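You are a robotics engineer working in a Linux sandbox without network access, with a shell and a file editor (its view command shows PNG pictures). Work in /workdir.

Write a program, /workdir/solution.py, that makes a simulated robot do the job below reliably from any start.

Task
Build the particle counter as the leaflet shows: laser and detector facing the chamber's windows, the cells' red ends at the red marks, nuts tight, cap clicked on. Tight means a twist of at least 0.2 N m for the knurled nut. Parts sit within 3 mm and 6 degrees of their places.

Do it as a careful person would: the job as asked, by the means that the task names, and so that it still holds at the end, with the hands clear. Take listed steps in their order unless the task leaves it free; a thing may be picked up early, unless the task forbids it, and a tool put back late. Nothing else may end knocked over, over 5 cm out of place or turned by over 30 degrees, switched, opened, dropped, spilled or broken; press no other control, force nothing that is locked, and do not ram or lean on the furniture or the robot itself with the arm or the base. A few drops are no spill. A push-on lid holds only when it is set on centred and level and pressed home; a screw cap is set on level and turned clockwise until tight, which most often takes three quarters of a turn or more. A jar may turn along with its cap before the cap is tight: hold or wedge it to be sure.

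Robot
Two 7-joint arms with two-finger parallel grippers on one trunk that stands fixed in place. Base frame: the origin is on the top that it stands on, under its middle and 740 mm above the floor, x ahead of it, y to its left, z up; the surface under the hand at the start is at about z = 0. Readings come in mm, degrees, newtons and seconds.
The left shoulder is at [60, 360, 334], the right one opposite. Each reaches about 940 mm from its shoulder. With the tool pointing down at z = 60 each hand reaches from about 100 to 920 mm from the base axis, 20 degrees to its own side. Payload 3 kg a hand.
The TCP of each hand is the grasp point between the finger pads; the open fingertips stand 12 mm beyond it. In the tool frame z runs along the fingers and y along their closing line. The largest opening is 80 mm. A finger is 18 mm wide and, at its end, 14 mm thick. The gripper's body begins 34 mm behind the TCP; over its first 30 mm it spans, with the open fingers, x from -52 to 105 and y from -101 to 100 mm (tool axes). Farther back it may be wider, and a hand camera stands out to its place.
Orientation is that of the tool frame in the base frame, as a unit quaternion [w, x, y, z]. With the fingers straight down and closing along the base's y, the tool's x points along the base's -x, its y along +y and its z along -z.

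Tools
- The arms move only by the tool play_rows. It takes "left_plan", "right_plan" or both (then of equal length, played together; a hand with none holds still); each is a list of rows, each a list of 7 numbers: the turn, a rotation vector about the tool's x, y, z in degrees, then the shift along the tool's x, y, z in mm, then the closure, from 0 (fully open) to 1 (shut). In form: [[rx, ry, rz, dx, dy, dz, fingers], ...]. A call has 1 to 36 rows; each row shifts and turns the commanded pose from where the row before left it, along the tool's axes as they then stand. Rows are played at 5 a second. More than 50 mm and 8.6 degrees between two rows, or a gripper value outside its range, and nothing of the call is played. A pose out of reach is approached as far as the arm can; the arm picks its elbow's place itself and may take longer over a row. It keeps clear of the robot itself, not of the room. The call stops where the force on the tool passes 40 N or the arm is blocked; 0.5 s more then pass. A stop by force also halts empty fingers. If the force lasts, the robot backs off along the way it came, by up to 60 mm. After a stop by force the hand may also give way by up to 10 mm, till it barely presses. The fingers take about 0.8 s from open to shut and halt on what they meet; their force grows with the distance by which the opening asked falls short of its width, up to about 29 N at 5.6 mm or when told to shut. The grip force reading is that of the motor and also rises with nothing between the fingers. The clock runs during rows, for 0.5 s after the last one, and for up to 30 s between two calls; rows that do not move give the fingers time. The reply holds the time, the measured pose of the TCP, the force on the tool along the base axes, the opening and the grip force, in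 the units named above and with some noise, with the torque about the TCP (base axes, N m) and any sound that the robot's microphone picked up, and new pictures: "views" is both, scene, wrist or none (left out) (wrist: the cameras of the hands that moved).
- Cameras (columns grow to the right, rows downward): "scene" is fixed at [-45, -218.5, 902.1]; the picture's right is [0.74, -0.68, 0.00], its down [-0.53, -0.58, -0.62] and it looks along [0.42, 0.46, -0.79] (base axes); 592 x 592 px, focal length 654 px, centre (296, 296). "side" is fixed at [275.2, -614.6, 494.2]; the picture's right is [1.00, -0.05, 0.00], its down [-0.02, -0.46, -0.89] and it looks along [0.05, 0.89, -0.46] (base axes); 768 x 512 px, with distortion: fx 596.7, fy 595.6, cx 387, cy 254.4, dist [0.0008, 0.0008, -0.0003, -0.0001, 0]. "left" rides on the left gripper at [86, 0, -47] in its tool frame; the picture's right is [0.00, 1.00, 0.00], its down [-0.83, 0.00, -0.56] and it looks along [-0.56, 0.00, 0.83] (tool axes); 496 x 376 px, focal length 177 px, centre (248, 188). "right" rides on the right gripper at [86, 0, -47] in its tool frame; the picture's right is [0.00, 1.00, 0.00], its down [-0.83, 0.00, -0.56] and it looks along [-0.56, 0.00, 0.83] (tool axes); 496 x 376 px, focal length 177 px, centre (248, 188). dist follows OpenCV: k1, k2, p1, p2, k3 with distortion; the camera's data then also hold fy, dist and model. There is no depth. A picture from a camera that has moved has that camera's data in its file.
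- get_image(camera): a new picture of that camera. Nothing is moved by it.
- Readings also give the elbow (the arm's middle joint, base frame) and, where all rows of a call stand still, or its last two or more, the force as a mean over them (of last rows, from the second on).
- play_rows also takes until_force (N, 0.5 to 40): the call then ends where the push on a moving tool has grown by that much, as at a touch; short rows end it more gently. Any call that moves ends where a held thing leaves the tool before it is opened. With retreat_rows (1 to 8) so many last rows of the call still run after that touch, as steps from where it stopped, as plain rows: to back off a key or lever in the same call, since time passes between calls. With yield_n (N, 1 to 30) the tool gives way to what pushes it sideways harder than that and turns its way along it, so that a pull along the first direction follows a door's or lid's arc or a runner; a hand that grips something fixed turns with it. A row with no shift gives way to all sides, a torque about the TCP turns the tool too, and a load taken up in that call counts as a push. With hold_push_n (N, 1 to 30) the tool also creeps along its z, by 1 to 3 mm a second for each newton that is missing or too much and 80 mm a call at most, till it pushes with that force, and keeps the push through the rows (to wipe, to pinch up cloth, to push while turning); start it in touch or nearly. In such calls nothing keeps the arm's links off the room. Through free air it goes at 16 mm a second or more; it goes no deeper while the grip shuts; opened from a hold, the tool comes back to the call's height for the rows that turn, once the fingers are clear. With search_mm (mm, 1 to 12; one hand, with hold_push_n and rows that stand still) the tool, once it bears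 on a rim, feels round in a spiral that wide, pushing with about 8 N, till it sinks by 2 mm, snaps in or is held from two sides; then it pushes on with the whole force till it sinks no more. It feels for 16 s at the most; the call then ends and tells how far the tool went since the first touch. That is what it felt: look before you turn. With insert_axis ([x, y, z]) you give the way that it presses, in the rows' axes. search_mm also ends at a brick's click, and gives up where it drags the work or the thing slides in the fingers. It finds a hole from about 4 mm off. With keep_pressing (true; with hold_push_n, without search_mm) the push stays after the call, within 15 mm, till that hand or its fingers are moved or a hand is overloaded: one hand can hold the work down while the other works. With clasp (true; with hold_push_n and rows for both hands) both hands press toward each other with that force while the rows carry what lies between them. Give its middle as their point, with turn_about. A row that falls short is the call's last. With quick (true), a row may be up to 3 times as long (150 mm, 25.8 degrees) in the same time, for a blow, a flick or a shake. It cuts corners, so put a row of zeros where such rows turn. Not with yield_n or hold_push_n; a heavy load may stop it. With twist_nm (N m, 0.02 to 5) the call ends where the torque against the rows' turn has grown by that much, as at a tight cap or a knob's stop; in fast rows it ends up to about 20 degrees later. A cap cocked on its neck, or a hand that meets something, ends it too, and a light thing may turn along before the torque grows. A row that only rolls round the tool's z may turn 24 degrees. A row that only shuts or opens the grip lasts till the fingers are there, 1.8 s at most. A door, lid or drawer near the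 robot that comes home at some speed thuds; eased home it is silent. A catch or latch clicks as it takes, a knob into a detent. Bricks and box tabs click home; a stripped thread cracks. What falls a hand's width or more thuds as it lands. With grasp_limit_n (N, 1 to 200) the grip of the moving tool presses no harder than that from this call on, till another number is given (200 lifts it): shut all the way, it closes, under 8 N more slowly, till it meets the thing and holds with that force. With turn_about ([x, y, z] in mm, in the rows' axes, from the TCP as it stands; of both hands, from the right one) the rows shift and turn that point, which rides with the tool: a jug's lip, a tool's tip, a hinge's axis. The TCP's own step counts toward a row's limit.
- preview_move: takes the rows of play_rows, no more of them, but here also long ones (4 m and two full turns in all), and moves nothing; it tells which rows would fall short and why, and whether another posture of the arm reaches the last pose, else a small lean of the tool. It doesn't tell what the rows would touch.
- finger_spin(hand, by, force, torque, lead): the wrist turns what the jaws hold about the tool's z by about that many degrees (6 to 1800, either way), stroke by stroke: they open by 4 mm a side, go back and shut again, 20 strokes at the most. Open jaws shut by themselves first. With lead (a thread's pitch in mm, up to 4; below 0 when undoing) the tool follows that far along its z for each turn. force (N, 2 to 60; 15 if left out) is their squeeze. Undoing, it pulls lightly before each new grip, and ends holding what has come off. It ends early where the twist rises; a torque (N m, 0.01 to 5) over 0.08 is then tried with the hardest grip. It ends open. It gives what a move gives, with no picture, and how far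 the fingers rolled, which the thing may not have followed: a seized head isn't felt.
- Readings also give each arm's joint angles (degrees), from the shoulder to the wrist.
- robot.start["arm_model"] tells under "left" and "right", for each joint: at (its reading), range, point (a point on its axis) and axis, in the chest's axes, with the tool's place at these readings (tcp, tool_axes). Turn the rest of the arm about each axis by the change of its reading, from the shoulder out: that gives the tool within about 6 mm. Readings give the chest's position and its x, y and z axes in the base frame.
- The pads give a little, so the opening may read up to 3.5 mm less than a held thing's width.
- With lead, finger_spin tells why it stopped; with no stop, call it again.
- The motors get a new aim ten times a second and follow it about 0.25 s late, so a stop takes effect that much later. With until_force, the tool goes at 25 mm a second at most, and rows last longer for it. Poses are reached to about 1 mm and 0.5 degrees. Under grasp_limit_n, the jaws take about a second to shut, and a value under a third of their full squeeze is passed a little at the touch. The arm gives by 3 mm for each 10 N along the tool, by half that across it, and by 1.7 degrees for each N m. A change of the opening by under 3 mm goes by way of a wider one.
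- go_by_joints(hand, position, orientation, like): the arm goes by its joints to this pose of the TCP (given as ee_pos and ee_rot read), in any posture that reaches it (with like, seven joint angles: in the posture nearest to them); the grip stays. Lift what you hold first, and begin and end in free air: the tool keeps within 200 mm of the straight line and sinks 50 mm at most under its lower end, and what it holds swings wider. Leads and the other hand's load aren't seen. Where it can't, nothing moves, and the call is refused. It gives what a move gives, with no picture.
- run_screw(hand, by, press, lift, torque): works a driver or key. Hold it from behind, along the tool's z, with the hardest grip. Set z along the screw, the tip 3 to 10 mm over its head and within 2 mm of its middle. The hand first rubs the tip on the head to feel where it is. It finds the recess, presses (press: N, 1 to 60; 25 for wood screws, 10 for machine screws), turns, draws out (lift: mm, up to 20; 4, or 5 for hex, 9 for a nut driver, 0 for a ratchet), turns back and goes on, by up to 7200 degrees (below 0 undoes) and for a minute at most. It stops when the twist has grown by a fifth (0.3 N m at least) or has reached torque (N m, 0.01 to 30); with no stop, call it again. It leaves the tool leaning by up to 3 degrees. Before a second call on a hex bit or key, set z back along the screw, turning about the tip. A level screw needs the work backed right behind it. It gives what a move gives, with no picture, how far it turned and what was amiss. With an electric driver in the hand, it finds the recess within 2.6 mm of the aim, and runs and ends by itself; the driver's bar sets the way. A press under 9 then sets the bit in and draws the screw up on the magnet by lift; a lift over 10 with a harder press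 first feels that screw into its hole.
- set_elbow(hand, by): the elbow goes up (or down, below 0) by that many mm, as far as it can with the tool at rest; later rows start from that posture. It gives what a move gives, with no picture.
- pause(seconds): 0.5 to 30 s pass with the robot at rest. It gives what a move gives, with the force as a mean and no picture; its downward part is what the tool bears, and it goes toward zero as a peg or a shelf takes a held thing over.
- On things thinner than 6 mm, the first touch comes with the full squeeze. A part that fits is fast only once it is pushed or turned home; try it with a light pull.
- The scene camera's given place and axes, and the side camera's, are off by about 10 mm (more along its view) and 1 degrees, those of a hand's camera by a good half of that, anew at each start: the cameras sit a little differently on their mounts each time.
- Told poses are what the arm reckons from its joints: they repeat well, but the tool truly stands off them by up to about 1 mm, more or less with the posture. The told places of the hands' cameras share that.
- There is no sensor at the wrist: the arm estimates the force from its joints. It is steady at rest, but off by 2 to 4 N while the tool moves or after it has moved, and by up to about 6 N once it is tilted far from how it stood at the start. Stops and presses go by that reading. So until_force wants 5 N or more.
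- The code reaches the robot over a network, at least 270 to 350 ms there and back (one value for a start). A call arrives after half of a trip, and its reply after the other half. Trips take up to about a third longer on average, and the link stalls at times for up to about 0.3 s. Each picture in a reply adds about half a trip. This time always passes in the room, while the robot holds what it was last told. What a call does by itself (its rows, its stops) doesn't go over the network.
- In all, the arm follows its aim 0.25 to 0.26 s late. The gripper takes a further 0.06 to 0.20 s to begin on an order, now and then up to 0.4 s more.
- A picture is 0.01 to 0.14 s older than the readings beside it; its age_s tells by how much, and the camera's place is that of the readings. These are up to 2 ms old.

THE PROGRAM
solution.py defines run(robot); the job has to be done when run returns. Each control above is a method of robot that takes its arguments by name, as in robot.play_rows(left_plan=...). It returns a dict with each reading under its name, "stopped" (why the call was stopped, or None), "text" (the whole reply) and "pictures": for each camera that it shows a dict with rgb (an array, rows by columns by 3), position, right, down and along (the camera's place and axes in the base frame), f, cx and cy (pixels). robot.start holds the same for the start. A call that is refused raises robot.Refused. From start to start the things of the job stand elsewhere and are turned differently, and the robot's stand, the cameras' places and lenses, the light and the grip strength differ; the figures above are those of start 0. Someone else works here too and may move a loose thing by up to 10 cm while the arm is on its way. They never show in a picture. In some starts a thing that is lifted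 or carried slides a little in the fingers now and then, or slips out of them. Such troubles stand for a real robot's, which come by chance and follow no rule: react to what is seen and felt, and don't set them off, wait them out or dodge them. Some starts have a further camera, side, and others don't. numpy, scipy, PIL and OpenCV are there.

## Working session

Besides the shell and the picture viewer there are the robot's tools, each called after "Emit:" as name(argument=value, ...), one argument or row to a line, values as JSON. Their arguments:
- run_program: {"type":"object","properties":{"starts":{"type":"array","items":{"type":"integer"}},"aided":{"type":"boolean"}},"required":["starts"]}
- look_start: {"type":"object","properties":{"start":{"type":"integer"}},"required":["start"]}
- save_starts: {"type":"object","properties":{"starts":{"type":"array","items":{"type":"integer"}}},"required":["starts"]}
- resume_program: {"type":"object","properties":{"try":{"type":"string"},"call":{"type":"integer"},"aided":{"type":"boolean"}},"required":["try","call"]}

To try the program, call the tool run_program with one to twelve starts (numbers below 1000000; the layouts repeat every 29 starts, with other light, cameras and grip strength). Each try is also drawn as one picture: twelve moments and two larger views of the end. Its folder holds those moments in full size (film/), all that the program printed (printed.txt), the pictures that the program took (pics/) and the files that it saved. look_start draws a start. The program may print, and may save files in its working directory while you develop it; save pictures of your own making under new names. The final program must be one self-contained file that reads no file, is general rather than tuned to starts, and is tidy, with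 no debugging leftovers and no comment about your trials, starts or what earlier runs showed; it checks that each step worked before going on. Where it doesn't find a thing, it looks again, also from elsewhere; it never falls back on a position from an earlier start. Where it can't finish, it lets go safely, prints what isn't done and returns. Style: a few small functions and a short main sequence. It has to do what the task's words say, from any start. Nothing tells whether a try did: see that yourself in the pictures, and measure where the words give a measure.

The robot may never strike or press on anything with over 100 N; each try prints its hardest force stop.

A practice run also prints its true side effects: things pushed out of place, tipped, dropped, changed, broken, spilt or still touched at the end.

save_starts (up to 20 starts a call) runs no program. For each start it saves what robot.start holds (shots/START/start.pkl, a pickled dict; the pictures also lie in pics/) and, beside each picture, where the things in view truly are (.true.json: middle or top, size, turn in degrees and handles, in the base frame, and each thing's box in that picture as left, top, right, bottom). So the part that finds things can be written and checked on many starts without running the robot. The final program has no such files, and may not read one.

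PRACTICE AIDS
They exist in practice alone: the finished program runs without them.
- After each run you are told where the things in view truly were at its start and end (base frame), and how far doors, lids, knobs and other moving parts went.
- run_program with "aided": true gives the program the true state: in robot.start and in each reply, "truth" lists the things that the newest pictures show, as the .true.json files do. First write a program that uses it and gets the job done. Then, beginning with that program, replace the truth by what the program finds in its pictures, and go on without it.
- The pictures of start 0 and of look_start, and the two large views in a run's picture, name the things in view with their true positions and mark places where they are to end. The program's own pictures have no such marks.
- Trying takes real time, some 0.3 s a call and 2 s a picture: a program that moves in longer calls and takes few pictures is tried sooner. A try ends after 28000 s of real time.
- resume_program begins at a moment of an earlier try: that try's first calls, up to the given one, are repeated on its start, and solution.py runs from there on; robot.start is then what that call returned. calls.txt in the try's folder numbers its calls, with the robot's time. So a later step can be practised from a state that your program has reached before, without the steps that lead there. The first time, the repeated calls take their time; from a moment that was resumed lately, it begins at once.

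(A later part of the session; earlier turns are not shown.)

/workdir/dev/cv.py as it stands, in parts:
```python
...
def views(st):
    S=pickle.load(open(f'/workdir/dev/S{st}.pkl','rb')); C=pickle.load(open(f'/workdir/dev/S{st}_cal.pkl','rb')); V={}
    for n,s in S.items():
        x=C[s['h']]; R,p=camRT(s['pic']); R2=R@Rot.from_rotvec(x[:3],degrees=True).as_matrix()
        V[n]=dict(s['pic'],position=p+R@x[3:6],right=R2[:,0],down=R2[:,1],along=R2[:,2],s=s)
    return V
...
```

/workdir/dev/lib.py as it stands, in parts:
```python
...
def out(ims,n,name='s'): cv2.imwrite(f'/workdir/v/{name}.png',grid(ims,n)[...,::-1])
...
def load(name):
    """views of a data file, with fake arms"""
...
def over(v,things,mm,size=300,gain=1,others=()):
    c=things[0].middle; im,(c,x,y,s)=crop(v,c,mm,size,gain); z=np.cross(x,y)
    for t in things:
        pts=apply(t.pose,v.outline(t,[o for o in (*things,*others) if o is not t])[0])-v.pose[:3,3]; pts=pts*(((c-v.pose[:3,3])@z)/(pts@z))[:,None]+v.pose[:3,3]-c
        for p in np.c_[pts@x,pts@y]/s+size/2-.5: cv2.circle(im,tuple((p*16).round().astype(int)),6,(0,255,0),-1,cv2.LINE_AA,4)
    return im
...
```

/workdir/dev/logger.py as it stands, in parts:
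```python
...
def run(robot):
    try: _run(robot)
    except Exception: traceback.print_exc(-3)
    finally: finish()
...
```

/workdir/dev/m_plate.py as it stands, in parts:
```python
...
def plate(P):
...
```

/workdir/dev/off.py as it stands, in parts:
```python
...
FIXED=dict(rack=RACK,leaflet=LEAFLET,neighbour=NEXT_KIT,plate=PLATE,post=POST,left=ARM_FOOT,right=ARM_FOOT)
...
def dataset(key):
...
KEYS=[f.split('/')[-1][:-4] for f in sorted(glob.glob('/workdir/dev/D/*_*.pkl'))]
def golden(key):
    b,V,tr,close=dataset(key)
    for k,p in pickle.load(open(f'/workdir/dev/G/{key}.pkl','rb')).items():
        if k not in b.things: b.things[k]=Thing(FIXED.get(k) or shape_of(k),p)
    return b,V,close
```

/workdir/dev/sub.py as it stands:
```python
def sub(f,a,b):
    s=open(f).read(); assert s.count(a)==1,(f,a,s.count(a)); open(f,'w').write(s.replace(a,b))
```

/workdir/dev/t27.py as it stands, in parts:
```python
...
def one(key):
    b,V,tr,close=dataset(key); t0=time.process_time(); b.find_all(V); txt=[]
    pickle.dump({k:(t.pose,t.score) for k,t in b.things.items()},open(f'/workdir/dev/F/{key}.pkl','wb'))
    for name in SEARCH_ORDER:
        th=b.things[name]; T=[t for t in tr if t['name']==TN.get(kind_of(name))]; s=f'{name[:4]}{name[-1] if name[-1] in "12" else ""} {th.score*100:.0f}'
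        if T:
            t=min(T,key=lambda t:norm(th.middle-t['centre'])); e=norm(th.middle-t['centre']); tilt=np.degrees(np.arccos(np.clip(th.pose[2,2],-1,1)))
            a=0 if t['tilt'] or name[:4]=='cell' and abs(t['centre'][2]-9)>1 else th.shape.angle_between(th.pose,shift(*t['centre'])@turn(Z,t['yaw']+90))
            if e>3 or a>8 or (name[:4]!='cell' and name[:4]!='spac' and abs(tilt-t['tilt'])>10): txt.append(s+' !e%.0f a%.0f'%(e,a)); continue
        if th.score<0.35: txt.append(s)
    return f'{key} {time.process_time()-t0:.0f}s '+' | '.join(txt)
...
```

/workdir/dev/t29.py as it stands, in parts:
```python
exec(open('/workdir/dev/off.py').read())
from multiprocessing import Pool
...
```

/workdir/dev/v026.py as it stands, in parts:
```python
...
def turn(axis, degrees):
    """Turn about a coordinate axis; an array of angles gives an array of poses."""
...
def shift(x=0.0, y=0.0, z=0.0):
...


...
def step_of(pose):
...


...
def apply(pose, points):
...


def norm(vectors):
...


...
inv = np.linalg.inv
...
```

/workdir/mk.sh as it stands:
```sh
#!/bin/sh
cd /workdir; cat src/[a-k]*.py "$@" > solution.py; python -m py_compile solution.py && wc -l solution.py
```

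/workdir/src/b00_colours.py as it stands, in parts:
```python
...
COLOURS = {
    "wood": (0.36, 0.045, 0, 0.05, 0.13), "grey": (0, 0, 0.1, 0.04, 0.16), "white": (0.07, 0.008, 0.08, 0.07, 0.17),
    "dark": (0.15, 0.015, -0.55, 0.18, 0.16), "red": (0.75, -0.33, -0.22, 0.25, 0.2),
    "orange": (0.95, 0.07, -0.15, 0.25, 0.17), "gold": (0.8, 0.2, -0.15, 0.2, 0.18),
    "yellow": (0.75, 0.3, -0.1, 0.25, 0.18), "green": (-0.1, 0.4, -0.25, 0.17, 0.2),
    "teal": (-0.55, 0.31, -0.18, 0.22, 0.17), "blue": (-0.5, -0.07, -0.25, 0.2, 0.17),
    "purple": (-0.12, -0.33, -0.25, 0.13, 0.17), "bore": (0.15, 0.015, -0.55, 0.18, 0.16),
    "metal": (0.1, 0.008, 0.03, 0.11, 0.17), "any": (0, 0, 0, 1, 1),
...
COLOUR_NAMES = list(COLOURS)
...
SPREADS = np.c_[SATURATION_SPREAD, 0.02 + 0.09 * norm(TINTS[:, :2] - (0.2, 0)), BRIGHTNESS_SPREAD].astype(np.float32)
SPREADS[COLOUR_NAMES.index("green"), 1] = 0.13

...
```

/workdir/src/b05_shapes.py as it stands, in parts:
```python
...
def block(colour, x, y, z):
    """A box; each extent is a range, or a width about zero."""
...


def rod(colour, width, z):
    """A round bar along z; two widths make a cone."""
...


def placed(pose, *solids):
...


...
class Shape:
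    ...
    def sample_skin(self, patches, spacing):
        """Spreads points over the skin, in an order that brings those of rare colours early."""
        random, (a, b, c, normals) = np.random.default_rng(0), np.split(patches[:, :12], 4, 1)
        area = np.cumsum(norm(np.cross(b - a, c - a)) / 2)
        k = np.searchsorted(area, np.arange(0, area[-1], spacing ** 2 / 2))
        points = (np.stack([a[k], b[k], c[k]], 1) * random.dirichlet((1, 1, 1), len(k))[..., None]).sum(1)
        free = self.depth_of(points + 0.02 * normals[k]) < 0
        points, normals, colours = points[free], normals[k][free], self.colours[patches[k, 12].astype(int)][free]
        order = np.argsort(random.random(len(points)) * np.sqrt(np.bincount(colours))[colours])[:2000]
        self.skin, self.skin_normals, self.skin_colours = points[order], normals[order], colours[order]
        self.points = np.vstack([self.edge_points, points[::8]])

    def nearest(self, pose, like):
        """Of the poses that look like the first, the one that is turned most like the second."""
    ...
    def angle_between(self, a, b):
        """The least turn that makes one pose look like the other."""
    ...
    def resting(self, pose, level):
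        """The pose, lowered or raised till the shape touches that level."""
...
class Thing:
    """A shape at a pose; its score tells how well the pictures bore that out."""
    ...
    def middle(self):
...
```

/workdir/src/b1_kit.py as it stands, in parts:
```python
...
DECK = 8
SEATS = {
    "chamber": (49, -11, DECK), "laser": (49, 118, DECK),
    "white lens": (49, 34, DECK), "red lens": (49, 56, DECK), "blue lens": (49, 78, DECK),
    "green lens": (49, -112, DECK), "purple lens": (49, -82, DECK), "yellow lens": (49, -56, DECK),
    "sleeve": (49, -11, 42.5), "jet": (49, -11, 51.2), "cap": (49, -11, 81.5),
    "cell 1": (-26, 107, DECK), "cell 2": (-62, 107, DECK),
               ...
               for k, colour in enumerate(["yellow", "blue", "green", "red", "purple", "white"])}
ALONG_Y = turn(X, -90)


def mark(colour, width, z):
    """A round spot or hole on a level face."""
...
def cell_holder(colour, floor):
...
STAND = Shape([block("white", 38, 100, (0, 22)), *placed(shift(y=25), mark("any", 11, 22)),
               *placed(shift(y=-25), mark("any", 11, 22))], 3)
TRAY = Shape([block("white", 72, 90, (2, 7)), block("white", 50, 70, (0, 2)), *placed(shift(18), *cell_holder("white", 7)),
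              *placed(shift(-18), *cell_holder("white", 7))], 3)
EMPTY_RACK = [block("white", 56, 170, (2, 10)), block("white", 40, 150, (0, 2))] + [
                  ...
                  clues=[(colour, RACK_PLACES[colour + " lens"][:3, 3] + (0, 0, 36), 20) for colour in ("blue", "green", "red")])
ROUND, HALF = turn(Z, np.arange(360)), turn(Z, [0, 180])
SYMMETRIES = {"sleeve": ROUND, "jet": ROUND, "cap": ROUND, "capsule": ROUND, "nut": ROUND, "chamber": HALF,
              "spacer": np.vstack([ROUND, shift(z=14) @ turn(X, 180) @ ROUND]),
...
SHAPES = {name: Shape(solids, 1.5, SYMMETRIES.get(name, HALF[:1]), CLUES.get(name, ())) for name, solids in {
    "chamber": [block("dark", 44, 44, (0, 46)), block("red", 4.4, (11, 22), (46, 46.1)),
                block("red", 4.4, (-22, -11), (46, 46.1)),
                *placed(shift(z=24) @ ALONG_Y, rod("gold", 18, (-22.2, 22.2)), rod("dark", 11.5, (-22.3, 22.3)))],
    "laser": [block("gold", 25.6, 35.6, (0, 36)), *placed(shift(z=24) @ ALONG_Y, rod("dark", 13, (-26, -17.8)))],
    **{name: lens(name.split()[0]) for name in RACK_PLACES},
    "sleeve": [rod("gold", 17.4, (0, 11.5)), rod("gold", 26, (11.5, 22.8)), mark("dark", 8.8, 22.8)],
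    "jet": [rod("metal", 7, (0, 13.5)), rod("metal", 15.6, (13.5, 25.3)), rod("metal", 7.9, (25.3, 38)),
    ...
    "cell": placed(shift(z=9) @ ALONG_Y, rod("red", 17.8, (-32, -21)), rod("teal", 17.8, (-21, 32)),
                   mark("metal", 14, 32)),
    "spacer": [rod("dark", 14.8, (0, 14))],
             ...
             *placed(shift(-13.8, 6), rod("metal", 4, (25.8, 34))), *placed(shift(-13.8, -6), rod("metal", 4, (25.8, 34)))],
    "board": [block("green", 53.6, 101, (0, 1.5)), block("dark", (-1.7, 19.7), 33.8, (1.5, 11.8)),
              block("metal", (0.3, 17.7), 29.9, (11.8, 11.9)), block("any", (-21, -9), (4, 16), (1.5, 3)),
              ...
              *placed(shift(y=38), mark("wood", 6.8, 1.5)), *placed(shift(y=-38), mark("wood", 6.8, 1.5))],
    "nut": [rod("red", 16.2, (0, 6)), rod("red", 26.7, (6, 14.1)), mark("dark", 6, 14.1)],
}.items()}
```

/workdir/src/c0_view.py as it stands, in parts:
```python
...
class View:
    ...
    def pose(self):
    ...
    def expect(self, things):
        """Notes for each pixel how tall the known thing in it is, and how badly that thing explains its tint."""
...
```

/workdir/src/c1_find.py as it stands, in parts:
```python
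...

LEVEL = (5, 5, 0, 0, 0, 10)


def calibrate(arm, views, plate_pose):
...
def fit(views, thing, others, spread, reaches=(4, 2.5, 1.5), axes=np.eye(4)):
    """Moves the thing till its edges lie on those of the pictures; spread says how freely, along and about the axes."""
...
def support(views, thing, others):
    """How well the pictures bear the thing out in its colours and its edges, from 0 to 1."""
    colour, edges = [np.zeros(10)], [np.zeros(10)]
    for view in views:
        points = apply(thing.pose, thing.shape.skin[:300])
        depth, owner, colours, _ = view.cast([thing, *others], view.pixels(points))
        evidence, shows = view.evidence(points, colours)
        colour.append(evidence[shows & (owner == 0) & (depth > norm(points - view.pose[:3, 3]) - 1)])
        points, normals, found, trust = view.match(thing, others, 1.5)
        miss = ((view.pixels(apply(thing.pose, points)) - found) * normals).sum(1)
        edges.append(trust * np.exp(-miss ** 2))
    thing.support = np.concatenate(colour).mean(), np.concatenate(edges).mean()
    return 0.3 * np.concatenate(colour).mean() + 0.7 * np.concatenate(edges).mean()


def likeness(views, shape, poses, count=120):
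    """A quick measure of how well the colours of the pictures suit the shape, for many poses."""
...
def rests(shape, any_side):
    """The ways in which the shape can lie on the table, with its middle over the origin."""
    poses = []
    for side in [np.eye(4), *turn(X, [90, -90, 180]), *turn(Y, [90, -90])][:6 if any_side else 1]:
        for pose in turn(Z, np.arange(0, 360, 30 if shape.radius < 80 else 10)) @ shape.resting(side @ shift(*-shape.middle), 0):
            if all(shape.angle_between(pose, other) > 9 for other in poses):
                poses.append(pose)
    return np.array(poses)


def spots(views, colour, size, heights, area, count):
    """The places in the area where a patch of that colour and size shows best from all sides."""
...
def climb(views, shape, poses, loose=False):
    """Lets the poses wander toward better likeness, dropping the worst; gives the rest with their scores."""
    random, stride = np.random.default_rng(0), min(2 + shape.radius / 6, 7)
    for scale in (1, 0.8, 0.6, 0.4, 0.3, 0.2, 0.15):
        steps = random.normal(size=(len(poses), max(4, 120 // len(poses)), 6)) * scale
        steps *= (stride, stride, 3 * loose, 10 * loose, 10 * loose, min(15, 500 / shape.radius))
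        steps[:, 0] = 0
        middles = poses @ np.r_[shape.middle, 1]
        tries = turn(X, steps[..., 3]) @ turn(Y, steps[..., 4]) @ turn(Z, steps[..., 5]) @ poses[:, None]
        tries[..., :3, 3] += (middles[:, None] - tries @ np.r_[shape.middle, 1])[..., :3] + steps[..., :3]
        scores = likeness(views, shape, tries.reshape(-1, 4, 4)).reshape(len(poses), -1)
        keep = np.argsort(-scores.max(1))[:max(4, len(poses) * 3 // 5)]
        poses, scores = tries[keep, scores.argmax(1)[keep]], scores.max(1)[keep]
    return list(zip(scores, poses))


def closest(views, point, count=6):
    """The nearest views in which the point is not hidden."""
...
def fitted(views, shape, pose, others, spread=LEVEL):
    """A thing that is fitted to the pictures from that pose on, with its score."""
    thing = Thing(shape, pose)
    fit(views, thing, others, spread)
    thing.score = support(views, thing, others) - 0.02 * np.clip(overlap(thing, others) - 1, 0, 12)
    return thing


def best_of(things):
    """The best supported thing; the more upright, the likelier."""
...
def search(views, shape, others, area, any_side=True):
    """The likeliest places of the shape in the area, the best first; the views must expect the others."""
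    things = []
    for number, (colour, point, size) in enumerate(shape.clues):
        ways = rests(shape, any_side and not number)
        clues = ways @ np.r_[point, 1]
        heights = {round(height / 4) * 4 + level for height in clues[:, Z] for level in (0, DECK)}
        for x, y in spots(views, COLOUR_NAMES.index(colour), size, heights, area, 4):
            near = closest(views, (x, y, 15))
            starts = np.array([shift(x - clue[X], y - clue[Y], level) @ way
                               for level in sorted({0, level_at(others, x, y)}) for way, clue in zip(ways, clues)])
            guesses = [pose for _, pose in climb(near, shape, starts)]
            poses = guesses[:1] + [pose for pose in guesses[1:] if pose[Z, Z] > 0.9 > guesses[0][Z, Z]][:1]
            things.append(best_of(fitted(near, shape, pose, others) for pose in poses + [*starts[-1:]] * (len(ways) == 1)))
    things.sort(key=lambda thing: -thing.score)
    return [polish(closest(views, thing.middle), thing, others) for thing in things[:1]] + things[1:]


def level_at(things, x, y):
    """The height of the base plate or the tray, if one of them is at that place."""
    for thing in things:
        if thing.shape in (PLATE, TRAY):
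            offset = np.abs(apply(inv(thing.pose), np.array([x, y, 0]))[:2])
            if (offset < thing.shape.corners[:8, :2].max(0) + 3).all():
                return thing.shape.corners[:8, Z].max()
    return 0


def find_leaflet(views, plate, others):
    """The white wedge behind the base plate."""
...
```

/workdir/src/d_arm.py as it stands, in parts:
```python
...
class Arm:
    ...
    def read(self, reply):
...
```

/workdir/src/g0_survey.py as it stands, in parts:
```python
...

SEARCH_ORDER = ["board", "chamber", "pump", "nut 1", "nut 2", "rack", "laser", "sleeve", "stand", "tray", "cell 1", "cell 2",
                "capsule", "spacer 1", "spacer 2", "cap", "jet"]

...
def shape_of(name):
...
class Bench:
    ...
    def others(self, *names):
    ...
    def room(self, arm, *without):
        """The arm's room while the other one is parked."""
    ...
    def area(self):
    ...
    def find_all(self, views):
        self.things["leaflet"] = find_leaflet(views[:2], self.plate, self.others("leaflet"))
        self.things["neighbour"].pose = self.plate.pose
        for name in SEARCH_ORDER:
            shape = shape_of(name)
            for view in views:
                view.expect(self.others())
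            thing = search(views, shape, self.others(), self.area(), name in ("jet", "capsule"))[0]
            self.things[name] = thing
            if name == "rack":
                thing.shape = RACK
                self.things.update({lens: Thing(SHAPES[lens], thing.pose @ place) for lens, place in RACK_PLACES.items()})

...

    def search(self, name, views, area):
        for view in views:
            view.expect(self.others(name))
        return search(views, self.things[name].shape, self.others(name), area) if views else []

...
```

```bash
cd /workdir && cat dev/sub.py && python - <<'E'
exec(open('dev/sub.py').read())
f='src/b00_colours.py'
sub(f,'''"wood": (0.36, 0.045, 0, 0.05, 0.13), "grey": (0, 0, 0.1, 0.04, 0.16), "white": (0.07, 0.008, 0.08, 0.07, 0.17),
    "dark": (0.15, 0.015, -0.55, 0.18, 0.16), "red": (0.75, -0.33, -0.22, 0.25, 0.2),
    "orange": (0.95, 0.07, -0.15, 0.25, 0.17), "gold": (0.8, 0.2, -0.15, 0.2, 0.18),
    "yellow": (0.75, 0.3, -0.1, 0.25, 0.18), "green": (-0.1, 0.4, -0.25, 0.17, 0.2),
    "teal": (-0.55, 0.31, -0.18, 0.22, 0.17), "blue": (-0.5, -0.07, -0.25, 0.2, 0.17),
    "purple": (-0.12, -0.33, -0.25, 0.13, 0.17), "bore": (0.15, 0.015, -0.55, 0.18, 0.16),''',
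'''"wood": (0.36, 0.045, 0, 0.05, 0.13), "grey": (0, 0, 0.07, 0.04, 0.16), "white": (0.06, 0.006, 0.1, 0.06, 0.17),
    "dark": (0.17, 0.015, -0.47, 0.18, 0.16), "red": (0.72, -0.32, -0.22, 0.23, 0.19),
    "orange": (0.95, 0.07, -0.28, 0.23, 0.19), "gold": (0.73, 0.2, -0.15, 0.2, 0.18),
    "yellow": (0.68, 0.27, -0.1, 0.25, 0.18), "green": (-0.12, 0.37, -0.28, 0.17, 0.18),
    "teal": (-0.5, 0.29, -0.2, 0.22, 0.17), "blue": (-0.45, -0.07, -0.24, 0.21, 0.16),
    "purple": (-0.11, -0.3, -0.22, 0.13, 0.17), "bore": (0.15, 0.015, -0.5, 0.18, 0.16),''')
f='src/b1_kit.py'
sub(f,'rod("gold", 18, (-22.2, 22.2))','rod("wood", 18, (-22.2, 22.2))')
sub(f,'mark("dark", 8.8, 22.8)','mark("any", 8.8, 22.8)')
sub(f,'mark("dark", 6, 14.1)','mark("any", 6, 14.1)')
sub(f,'block("dark", (-1.7, 19.7), 33.8, (1.5, 11.8))','block("navy", (-1.7, 19.7), 33.8, (1.5, 11.8))')
sub(f,'mark("metal", 14, 32)','mark("wood", 14, 32)')
sub('src/b00_colours.py','''"bore": (0.15''','''"navy": (-0.05, 0.14, -0.63, 0.13, 0.18),
    "bore": (0.15''')
sub('src/b00_colours.py','''SPREADS[COLOUR_NAMES.index("green"), 1] = 0.13''','''SPREADS[[COLOUR_NAMES.index("green"), COLOUR_NAMES.index("navy")], 1] = 0.13''')
f='src/b05_shapes.py'
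sub(f,'''        """Spreads points over the skin, in an order that brings those of rare colours early."""
''','''        """Spreads points over the skin in random order; rare colours get more than their share of the telling ones."""
''')
sub(f,'''        order = np.argsort(random.random(len(points)) * np.sqrt(np.bincount(colours))[colours])[:2000]
        self.skin, self.skin_normals, self.skin_colours = points[order], normals[order], colours[order]
''','''        order = random.permutation(len(points))[:2000]
        self.skin, self.skin_normals, self.skin_colours = points[order], normals[order], colours[order]
        self.telling = points[np.argsort(random.random(len(points)) * np.sqrt(np.bincount(colours))[colours])[:300]]
''')
sub('src/c1_find.py','thing.shape.skin[:300]','thing.shape.telling')
E
cat > dev/t31.py <<'E'
"""mosaic with found poses for a key"""
exec(open('/workdir/dev/off.py').read())
ims=[]
for a in sys.argv[1:]:
    key,name=a.split(':'); name=name.replace('_',' ')
    b,V,tr,close=dataset(key); F=pickle.load(open(f'/workdir/dev/F/{key}.pkl','rb'))
    for k,(p,s) in F.items():
        if k not in b.things: b.things[k]=Thing(FIXED.get(k) or shape_of(k),p)
    th=b.things[name]
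    for v in nearest(V,th.middle,2): ims.append(over(v,[th],th.shape.radius*2.4+40,300,1.2,b.others(name)))
out(ims,6)
E
rm -f v/s.png; python dev/t31.py 00_29:tray 01_30:tray 01_30:stand 04_33:tray 04_33:stand 15_44:tray 19_48:tray 23_23:tray 25_25:tray
```

```text
def sub(f,a,b):
    s=open(f).read(); assert s.count(a)==1,(f,a,s.count(a)); open(f,'w').write(s.replace(a,b))
```

View /workdir/v/s.png

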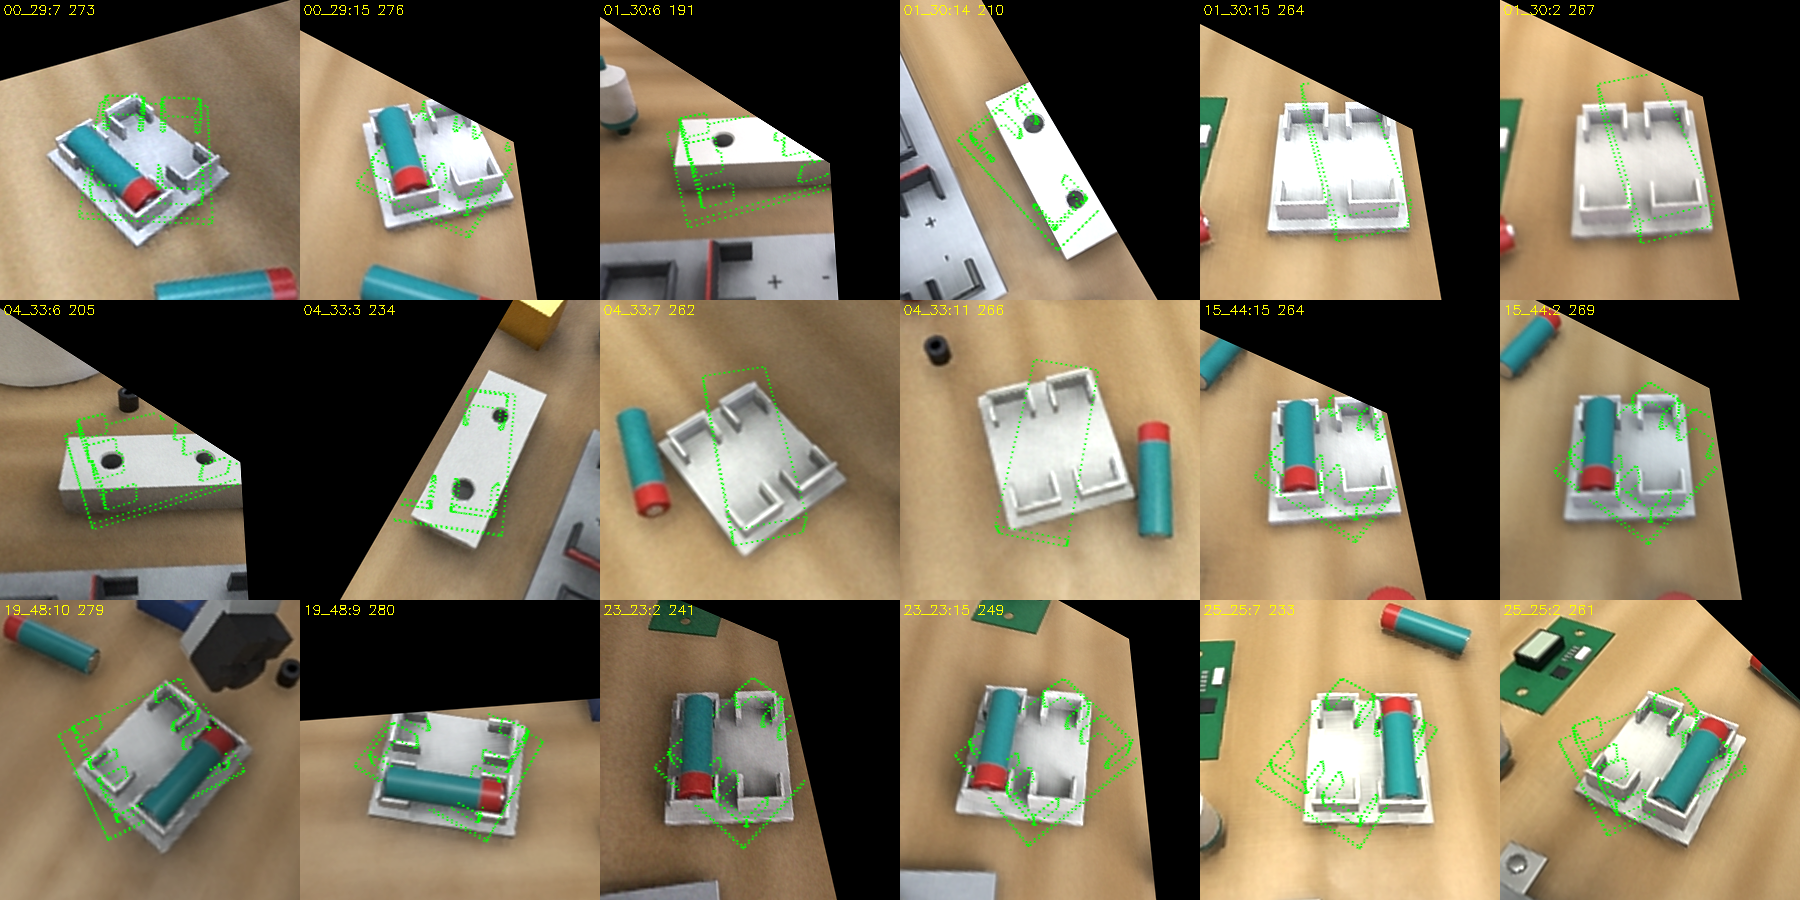

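```bash
cd /workdir && python - <<'E'
exec(open('dev/sub.py').read())
f='src/g0_survey.py'
sub(f,'''SEARCH_ORDER = ["board", "chamber", "pump", "nut 1", "nut 2", "rack", "laser", "sleeve", "stand", "tray", "cell 1", "cell 2",
                "capsule", "spacer 1", "spacer 2", "cap", "jet"]''','''SEARCH_ORDER = ["cell 1", "cell 2", "board", "pump", "nut 1", "nut 2", "rack", "chamber", "laser", "sleeve", "tray", "stand",
                "capsule", "spacer 1", "spacer 2", "cap", "jet"]''')
sub(f,'''        self.things["leaflet"] = find_leaflet(views[:2], self.plate, self.others("leaflet"))
        self.things["neighbour"].pose = self.plate.pose
        for name in SEARCH_ORDER:
            shape = shape_of(name)
            for view in views:
                view.expect(self.others())
            thing = search(views, shape, self.others(), self.area(), name in ("jet", "capsule"))[0]
            self.things[name] = thing
            if name == "rack":
''','''        """Finds all things; a doubtful match waits till the plain ones have taken their places."""
        self.things["leaflet"] = find_leaflet(views[:2], self.plate, self.others("leaflet"))
        self.things["neighbour"].pose = self.plate.pose
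        pending = [(name, 0.35) for name in SEARCH_ORDER]
        for name, enough in pending:
            thing = self.search(name, views, self.area(), any_side=name in ("jet", "capsule") or enough < 0)[0]
            if thing.score < enough:
                pending.append((name, -1))
                continue
            self.things[name] = thing
            if name == "tray":
                pending += [(cell, -1) for cell in ("cell 1", "cell 2") if norm(self.things.get(cell, thing).middle - thing.middle) < 40]
            if name == "rack":
''')
sub(f,'''    def search(self, name, views, area):
        for view in views:
            view.expect(self.others(name))
        return search(views, self.things[name].shape, self.others(name), area) if views else []''','''    def search(self, name, views, area, any_side=True):
        for view in views:
            view.expect(self.others(name))
        return search(views, shape_of(name), self.others(name), area, any_side and name in SEATS) if views else []''')
f='src/c1_find.py'
sub(f,'''    things = []
    for number, (colour, point, size) in enumerate(shape.clues):''','''    things = []
    for number, (colour, point, size) in enumerate(shape.clues):''')
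E
./mk.sh dev/logger.py; timeout 570 python dev/t27.py 00_29 01_30 04_33 15_44 19_48 23_23 25_25 06_6 14_14 10_10 21_21 01_59 07_7 27_27
```

```text
1775 solution.py
00_29 44s spac2 73 !e1 a10 | jet 33
01_30 39s jet 24
01_59 42s cham 14 !e1 a120 | jet 26
04_33 46s stan 23 | spac2 8 !e274 a90 | jet 32
06_6 38s 
07_7 42s cham 50 !e1 a89 | stan 31 | jet 25
10_10 40s cham 47 !e3 a0
14_14 41s spac2 66 !e1 a10 | jet 31
15_44 43s jet 27
19_48 45s tray 17 | stan 20 | jet 33
21_21 39s lase 53 !e2 a9
23_23 43s jet 33
25_25 43s jet 33
27_27 44s caps 31 | jet 32
```

```bash
cd /workdir && rm -f v/s.png; python dev/t31.py 01_59:chamber 04_33:stand 04_33:spacer_1 04_33:spacer_2 07_7:chamber 07_7:stand 19_48:tray 19_48:stand 10_10:chamber
```

```text
(no output)
```

View /workdir/v/s.png

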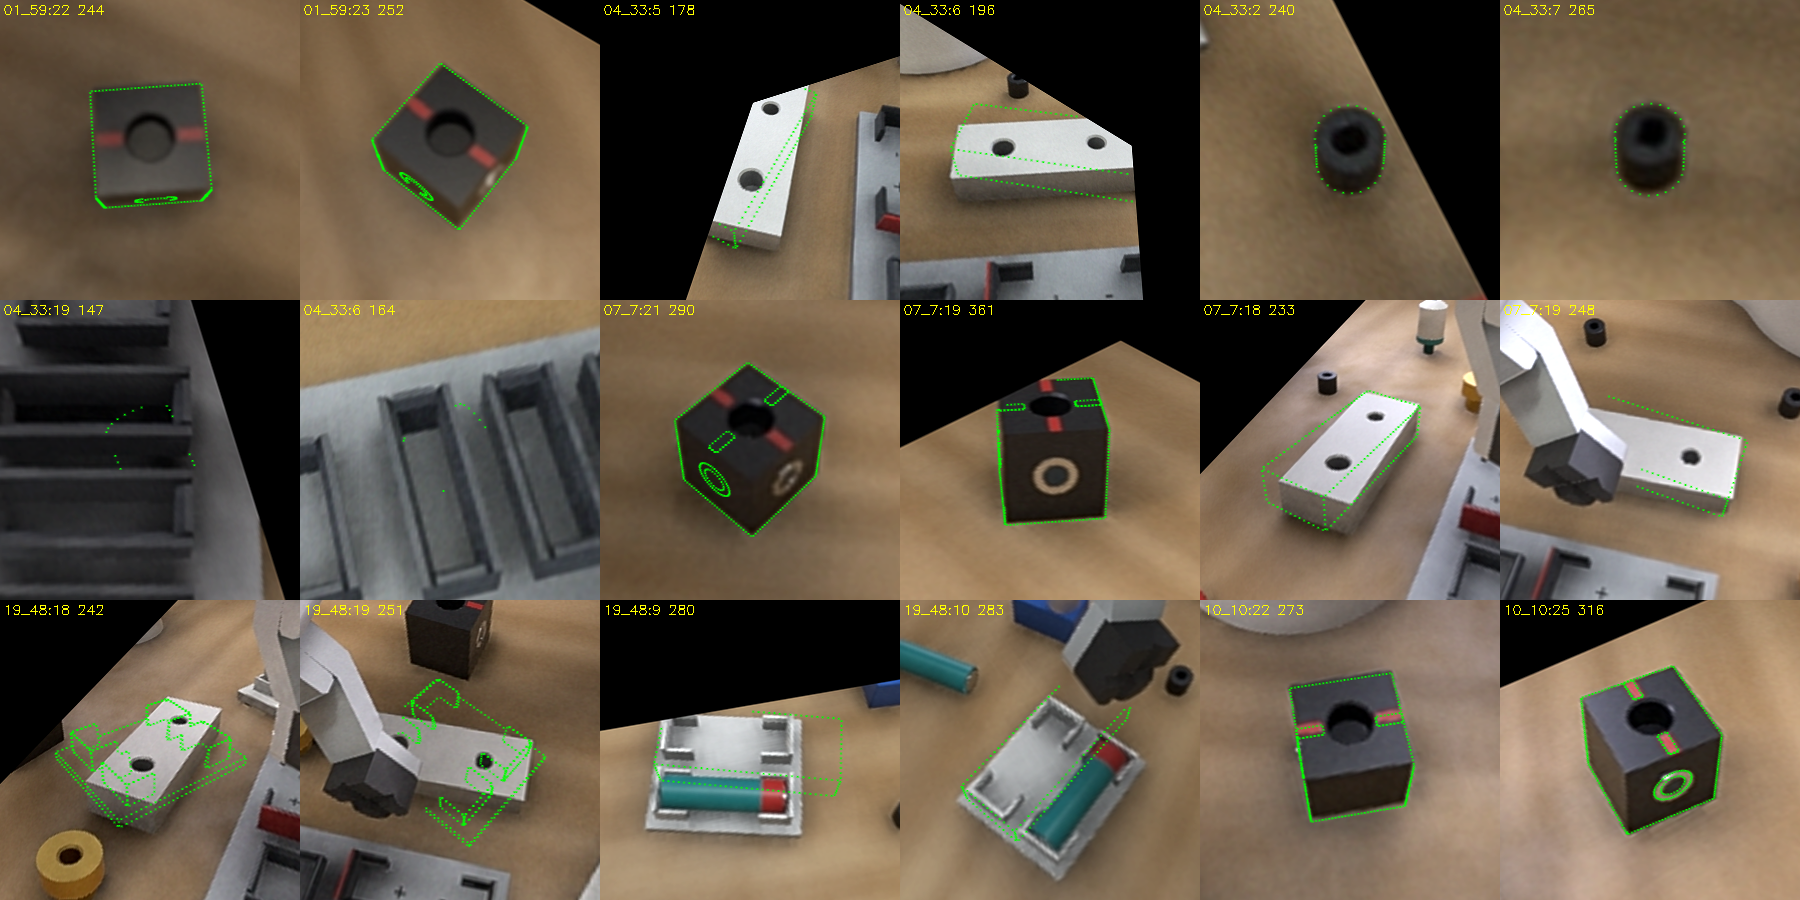

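```bash
cd /workdir && cat > dev/t32.py <<'E'
"""gold against found: likeness and support"""
exec(open('/workdir/dev/off.py').read())
for a in sys.argv[1:]:
    key,name=a.split(':'); name=name.replace('_',' ')
    b,V,close=golden(key); F=pickle.load(open(f'/workdir/dev/F/{key}.pkl','rb')); th=b.things[name]; others=b.others(name); sh=th.shape
    for v in V: v.expect(others)
    near=closest(V,th.middle); print(a,'views',[int(norm(v.pose[:3,3]-th.middle)) for v in near])
    for n,p in (('gold',th.pose),('found',F[name][0])):
        t=fitted(near,sh,p,others); print('  ',n,'like %.2f'%likeness(near,sh,p[None])[0],'score %.2f'%t.score,np.array(t.support),t.middle)
    col,pt,size=sh.clues[0]
    S=spots(V,COLOUR_NAMES.index(col),size,{round(sh.middle[2]/4)*4},b.area(),8); print('   spots',[int(norm(np.array(s)-th.middle[:2])) for s in S])
E
python dev/t32.py 01_59:chamber 07_7:chamber 07_7:stand 04_33:spacer_1 04_33:spacer_2 19_48:stand 01_30:stand 02_2:stand
```

```text
01_59:chamber views [242, 251, 266]
   gold like 0.36 score 0.35 [0.24 0.39] [263.69 697.5   23.05]
   found like 0.44 score 0.14 [-0.05  0.22] [263.84 697.97  22.  ]
   spots [9, 454, 693, 436, 530, 553, 322, 407]
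07_7:chamber views [289, 360, 387, 433, 469, 497]
   gold like 0.56 score 0.63 [0.41 0.73] [565.42 494.18  23.05]
   found like 0.47 score 0.43 [0.22 0.52] [565.47 494.1   23.05]
   spots [17, 419, 694, 321, 425, 447, 472, 306]
07_7:stand views [205, 212, 230, 245, 262, 324]
   gold like 0.75 score 0.57 [0.72 0.5 ] [232.77 250.32  11.05]
   found like 0.74 score 0.37 [0.73 0.22] [228.8  250.98  11.05]
   spots [37, 37, 491, 171, 366, 150, 160, 289]
04_33:spacer_1 views [239, 264, 273, 290, 307, 308]
   gold like 0.63 score 0.71 [0.49 0.81] [211.36 164.68   7.  ]
   found like 0.66 score 0.71 [0.47 0.81] [211.42 164.7    7.  ]
   spots [238, 246, 5, 346, 311, 266, 337, 288]
04_33:spacer_2 views [282, 283, 286, 331, 380, 399]
   gold like 0.42 score 0.51 [0.2  0.65] [158.34 433.03   7.  ]
   found like 0.08 score 0.04 [0.07 0.11] [432.38 419.49   7.4 ]
   spots [177, 192, 278, 283, 95, 282, 251, 5]
19_48:stand views [215, 215, 236, 246, 254, 255]
   gold like 0.71 score 0.55 [0.67 0.49] [232.98 149.93  11.05]
   found like -0.16 score 0.11 [-0.13  0.24] [ 279.7  -249.82   11.05]
   spots [37, 37, 477, 462, 413, 397, 150, 289]
01_30:stand views [189, 206, 210, 234, 244, 254]
   gold like 0.66 score 0.52 [0.65 0.47] [233.07 350.38  11.05]
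   found like 0.72 score 0.55 [0.73 0.47] [233.07 350.38  11.05]
   spots [36, 38, 407, 366, 123, 151, 292, 215]
02_2:stand views [206, 207, 225, 240, 258, 266]
   gold like 0.69 score 0.56 [0.62 0.53] [232.78 149.72  11.05]
   found like 0.57 score 0.29 [0.6  0.16] [226.83 148.77  11.05]
   spots [37, 38, 526, 369, 151, 284, 292, 187]
```

```bash
cd /workdir && cat > dev/t33.py <<'E'
exec(open('/workdir/dev/off.py').read())
def log(*a,**k): pass
for key in KEYS:
    G=pickle.load(open(f'/workdir/dev/G/{key}.pkl','rb')); s=step_of(inv(G['plate'])@G['stand']); print(key,'%.0f %.0f %.0f'%(s[0],s[1],s[5]),end=' | ')
import cProfile,pstats
b,V,tr,close=dataset('07_7')
_p=polish
def polish(views,thing,others):
    r=_p(views,thing,others)
    if thing.shape is SHAPES['chamber']: print('\n',thing.score,r.score,step_of(thing.pose),step_of(r.pose),[(t.score,t.support) for t in [fitted(views,thing.shape,r.pose@turn(Z,a),others) for a in (0,90)]])
    return r
cProfile.run('b.find_all(V)','/tmp/p'); pstats.Stats('/tmp/p').sort_stats('cumtime').print_stats('src',14)
E
python dev/t33.py | cut -c1-700 | grep -v '^$'
```

```text
00_29 -138 122 -0 | 01_1 -138 100 -0 | 01_30 -138 100 -180 | 01_59 -138 100 -180 | 02_2 -138 100 -180 | 02_31 -138 100 -180 | 03_3 -138 100 -180 | 03_32 -138 100 180 | 04_33 -109 -270 154 | 05_34 -139 100 0 | 05_5 -138 100 -0 | 06_35 -138 100 -180 | 06_6 -138 100 -180 | 07_36 -138 100 -0 | 07_7 -138 100 -0 | 08_8 -139 100 -180 | 09_9 -138 100 -0 | 10_10 -139 101 180 | 11_11 -138 100 -180 | 12_12 -138 100 0 | 13_13 -138 100 180 | 14_14 -138 115 0 | 15_44 -138 100 0 | 16_16 -138 100 -180 | 17_17 -140 100 -180 | 18_18 -138 100 -180 | 19_48 -138 100 0 | 20_49 -138 109 -0 | 21_21 -138 100 0 | 22_22 -138 100 180 | 23_23 -138 100 -180 | 24_53 -139 106 0 | 25_25 -138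 100 180 | 26_55 -138 123 -0 | 27
 0.23860043118326288 0.49639932366123146 [572.63 495.01  -0.    -0.     0.   158.21] [ 565.37  494.15   -0.      0.     -0.   -128.47] [(np.float64(0.49925151761902276), (np.float64(0.2090965846406394), np.float64(0.6236036317526157))), (np.float64(0.6608937295843187), (np.float64(0.396006644626996), np.float64(0.7744167659945999)))]
Thu Dec 24 02:48:58 2026    /tmp/p
         9107874 function calls (9094047 primitive calls) in 46.209 seconds
   Ordered by: cumulative time
   List reduced from 344 to 75 due to restriction <'src'>
   List reduced from 75 to 14 due to restriction <14>
   ncalls  tottime  percall  cumtime  percall filename:lineno(function)
        1    0.000    0.000   46.209   46.209 /workdir/src/g0_survey.py:96(find_all)
       19    0.021    0.001   45.702    2.405 /workdir/src/g0_survey.py:121(search)
       19    0.008    0.000   40.588    2.136 /workdir/src/c1_find.py:174(search)
     9747    8.650    0.001   18.527    0.002 /workdir/src/c0_view.py:65(evidence)
      220    0.005    0.000   17.986    0.082 /workdir/src/c1_find.py:146(fitted)
       25    1.123    0.045   14.306    0.572 /workdir/src/c1_find.py:100(spots)
     4540    0.776    0.000   13.965    0.003 /workdir/src/c0_view.py:92(match)
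      226    0.021    0.000   12.954    0.057 /workdir/src/c1_find.py:47(fit)
      115    0.000    0.000   12.851    0.112 /workdir/src/c1_find.py:154(best_of)
     4540    0.649    0.000   11.332    0.002 /workdir/src/c0_view.py:74(outline)
     5672    0.025    0.000   11.158    0.002 /workdir/src/c0_view.py:45(cast)
      237    0.000    0.000   10.654    0.045 /workdir/src/c1_find.py:187(<genexpr>)
     5672    1.298    0.000   10.602    0.002 /workdir/src/b05_shapes.py:125(cast)
    21156    4.487    0.000    8.337    0.000 /workdir/src/b05_shapes.py:102(hits)
```

```bash
cd /workdir && python - <<'E'
exec(open('dev/sub.py').read())
f='src/c1_find.py'
s=open(f).read()
a=s.index('def polish('); b=s.index('def level_at(')
s=s[:a]+'''def distinct(shape, poses, distance, angle):
    """The poses, without those that look nearly like an earlier one."""
    kept = []
    for pose in poses:
        if all(norm(apply(pose - other, shape.middle)) > distance or shape.angle_between(pose, other) > angle for other in kept):
            kept.append(pose)
    return np.array(kept)


def look_alikes(thing, any_side):
    """The thing's pose, and those a quarter or half turn from it in which it fills about the same room."""
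    shape, pivot = thing.shape, shift(z=thing.shape.middle[Z])
    level, size = apply(thing.pose, shape.corners)[:, Z].min(), np.ptp(shape.corners, axis=0)
    sides = [side for side in SIDES if np.abs(np.abs(side[:3, :3]) @ size - size).max() < 5] if any_side else SIDES[:1]
    poses = [shape.resting(thing.pose @ pivot @ side @ inv(pivot), level) for side in sides]
    pivot = shift(*(thing.pose @ pivot)[:3, 3])
    return distinct(shape, np.vstack([pivot @ turn(Z, [0, 90, 180, 270]) @ inv(pivot) @ pose for pose in poses]), 99, 30)


def polish(views, thing, others):
    """Tries whether the thing faces another way, or leans on something."""
    shape, is_free = thing.shape, len(views) > 1 and thing.shape in SHAPES.values()
    for _ in range(3):
        before, *tries = [fitted(views, shape, pose, others) for pose in look_alikes(thing, is_free)]
        thing = best_of([before, *(other for other in tries if other.score > before.score + 0.02 * (not is_free))])
        if thing is before:
            break
    if not is_free:
        return thing
    starts = [thing.pose, climb(views, shape, thing.pose[None], loose=True)[0][0]]
    leaning = best_of(fitted(views, shape, pose, others, (5, 5, 5, 10, 10, 10)) for pose in starts)
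    differs = abs(leaning.middle[Z] - thing.middle[Z]) > 2 or norm(leaning.pose[Z, :3] - thing.pose[Z, :3]) > 0.12
    return leaning if differs and leaning.score > thing.score + 0.1 * (1.2 - thing.score) * 0.7 + 0.02 else thing


def guesses(views, shape, others, area, any_side):
    """For each place that the colours suggest: how much, the nearest views, and some poses."""
    for number, (colour, point, size) in enumerate(shape.clues):
        ways = rests(shape, any_side and not number)
        clues = ways @ np.r_[point, 1]
        heights = {round(height / 4) * 4 + level for height in clues[:, Z] for level in (0, DECK)}
        for x, y in spots(views, COLOUR_NAMES.index(colour), size, heights, area, 10 // len(shape.clues)):
            near = closest(views, (x, y, 15))
            starts = np.array([shift(x - clue[X], y - clue[Y], level) @ way
                               for level in sorted({0, level_at(others, x, y)}) for way, clue in zip(ways, clues)])
            poses, scores = climb(near, shape, starts)
            yield scores[0] + (number > 0) * (len(ways) == 1), near, [*poses, *starts[-1:].repeat(len(ways) == 1, 0)]


def search(views, shape, others, area, any_side=True):
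    """The likeliest places of the shape in the area, the best first; the views must expect the others."""
    ranked = sorted(guesses(views, shape, others, area, any_side), key=lambda guess: -guess[0])
    things = [best_of(fitted(near, shape, pose, others) for pose in distinct(shape, poses, 3, 8))
              for score, near, poses in ranked if score > min(ranked[0][0], 0.5) - 0.3]
    things.sort(key=lambda thing: -thing.score)
    return [polish(closest(views, thing.middle), thing, others) for thing in things[:1]] + things[1:]


'''+s[b:]
open(f,'w').write(s)
sub(f,'''    poses = []
    for side in [np.eye(4), *turn(X, [90, -90, 180]), *turn(Y, [90, -90])][:6 if any_side else 1]:
        for pose in turn(Z, np.arange(0, 360, 30 if shape.radius < 80 else 10)) @ shape.resting(side @ shift(*-shape.middle), 0):
            if all(shape.angle_between(pose, other) > 9 for other in poses):
                poses.append(pose)
    return np.array(poses)
''','''    turns = turn(Z, np.arange(0, 360, 30 if shape.radius < 50 else 15))
    poses = [turns @ shape.resting(side @ shift(*-shape.middle), 0) for side in SIDES[:6 if any_side else 1]]
    return distinct(shape, np.vstack(poses), 99, 9)
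''')
sub(f,'''LEVEL = (5, 5, 0, 0, 0, 10)
''','''LEVEL = (5, 5, 0, 0, 0, 10)
SIDES = [np.eye(4), *turn(X, [90, -90, 180]), *turn(Y, [90, -90])]
''')
sub(f,'''gives the rest with their scores."""
    random, stride = np.random.default_rng(0), min(2 + shape.radius / 6, 7)''','''gives the rest and their scores."""
    random, stride = np.random.default_rng(0), min(2 + shape.radius / 5, 12)''')
sub(f,'    return list(zip(scores, poses))','    return poses, scores')
sub(f,'''    fit(views, thing, others, spread)
    thing.score''','''    fit(views, thing, others, spread, (7, 4, 2.5, 1.5)[shape.radius < 50:])
    thing.score''')
f='src/b1_kit.py'
sub(f,'''*placed(shift(y=-25), mark("any", 11, 22))], 3)''','''*placed(shift(y=-25), mark("any", 11, 22))], 3, HALF)''')
sub(f,'''*placed(shift(-18), *cell_holder("white", 7))], 3)''','''*placed(shift(-18), *cell_holder("white", 7))], 3, HALF)''')
sub(f,'''ROUND, HALF = turn(Z, np.arange(360)), turn(Z, [0, 180])
''','')
sub(f,'''ALONG_Y = turn(X, -90)
''','''ALONG_Y, ROUND, HALF = turn(X, -90), turn(Z, np.arange(360)), turn(Z, [0, 180])
''')
E
./mk.sh dev/logger.py; timeout 570 python dev/t27.py 00_29 01_30 04_33 15_44 19_48 02_2 06_35 14_14 10_10 21_21 01_59 07_7 27_27 03_3
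```

```text
1797 solution.pymultiprocessing.pool.RemoteTraceback: 
"""
Traceback (most recent call last):
  File "/workdir/dev/t27.py", line 6, in one
    b,V,tr,close=dataset(key); t0=time.process_time(); b.find_all(V); txt=[]
                                                       ~~~~~~~~~~^^^
  File "/workdir/src/g0_survey.py", line 102, in find_all
    thing = self.search(name, views, self.area(), any_side=name in ("jet", "capsule") or enough < 0)[0]
            ~~~~~~~~~~~^^^^^^^^^^^^^^^^^^^^^^^^^^^^^^^^^^^^^^^^^^^^^^^^^^^^^^^^^^^^^^^^^^^^^^^^^^^^^
  File "/workdir/src/g0_survey.py", line 124, in search
    return search(views, shape_of(name), self.others(name), area, any_side and name in SEATS) if views else []
           ~~~~~~^^^^^^^^^^^^^^^^^^^^^^^^^^^^^^^^^^^^^^^^^^^^^^^^^^^^^^^^^^^^^^^^^^^^^^^^^^^^
  File "/workdir/src/c1_find.py", line 209, in search
    things = [best_of(fitted(near, shape, pose, others) for pose in distinct(shape, poses, 3, 8))
              ~~~~~~~^^^^^^^^^^^^^^^^^^^^^^^^^^^^^^^^^^^^^^^^^^^^^^^^^^^^^^^^^^^^^^^^^^^^^^^^^^^^
  File "/workdir/src/c1_find.py", line 154, in best_of
    return max(things, key=lambda thing: thing.score + 0.04 * thing.pose[Z, Z], default=None)
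  File "/workdir/src/c1_find.py", line 209, in <genexpr>
    things = [best_of(fitted(near, shape, pose, others) for pose in distinct(shape, poses, 3, 8))
                      ~~~~~~^^^^^^^^^^^^^^^^^^^^^^^^^^^
  File "/workdir/src/c1_find.py", line 147, in fitted
    fit(views, thing, others, spread, (7, 4, 2.5, 1.5)[shape.radius < 50:])
                                      ~~~~~~~~~~~~~~~~^^^^^^^^^^^^^^^^^^^^
TypeError: slice indices must be integers or None or have an __index__ method
"""

The above exception was the direct cause of the following exception:

Traceback (most recent call last):
  File "/workdir/dev/t27.py", line 18, in <module>
    for l in p.imap(one,[k for k in KEYS if len(sys.argv)<2 or k in sys.argv]): print(l,flush=True)
             ~~~~~~^^^^^^^^^^^^^^^^^^^^^^^^^^^^^^^^^^^^^^^^^^^^^^^^^^^^^^^^^^^
TypeError: slice indices must be integers or None or have an __index__ method
```

```bash
cd /workdir && python - <<'E'
exec(open('dev/sub.py').read())
f='src/c1_find.py'
sub(f,'''(7, 4, 2.5, 1.5)[shape.radius < 50:])''','''(4, 2.5, 1.5) if shape.radius < 50 else (7, 4, 2.5, 1.5))''')
sub(f,'''            poses, scores = climb(near, shape, starts)
            yield scores[0] + (number > 0) * (len(ways) == 1), near, [*poses, *starts[-1:].repeat(len(ways) == 1, 0)]
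''','''            poses, scores = (starts, [0.4]) if colour == "bore" else climb(near, shape, starts)
            yield scores[0], near, poses
''')
sub(f,'thing.score + 0.1 * (1.2 - thing.score) * 0.7 + 0.02 else','thing.score * 1.1 + 0.01 else')
E
./mk.sh dev/logger.py; timeout 570 python dev/t27.py 00_29 01_30 04_33 15_44 19_48 02_2 06_35 14_14 10_10 21_21 01_59 07_7 27_27 03_3
```

```text
1797 solution.py
00_29 53s jet 33
01_30 54s jet 24
01_59 56s cham 35 | jet 13 !e356 a122
02_2 56s caps 32 | jet 43 !e0 a180
03_3 51s 
04_33 56s jet 32
06_35 52s 
07_7 56s jet 20 !e477 a86
10_10 56s cham -23 !e542 a18
14_14 57s spac2 65 !e1 a14 | jet 30
15_44 60s jet 27
19_48 58s jet 34
21_21 54s caps 15 !e342 a0
27_27 58s caps 31 | jet 32
```

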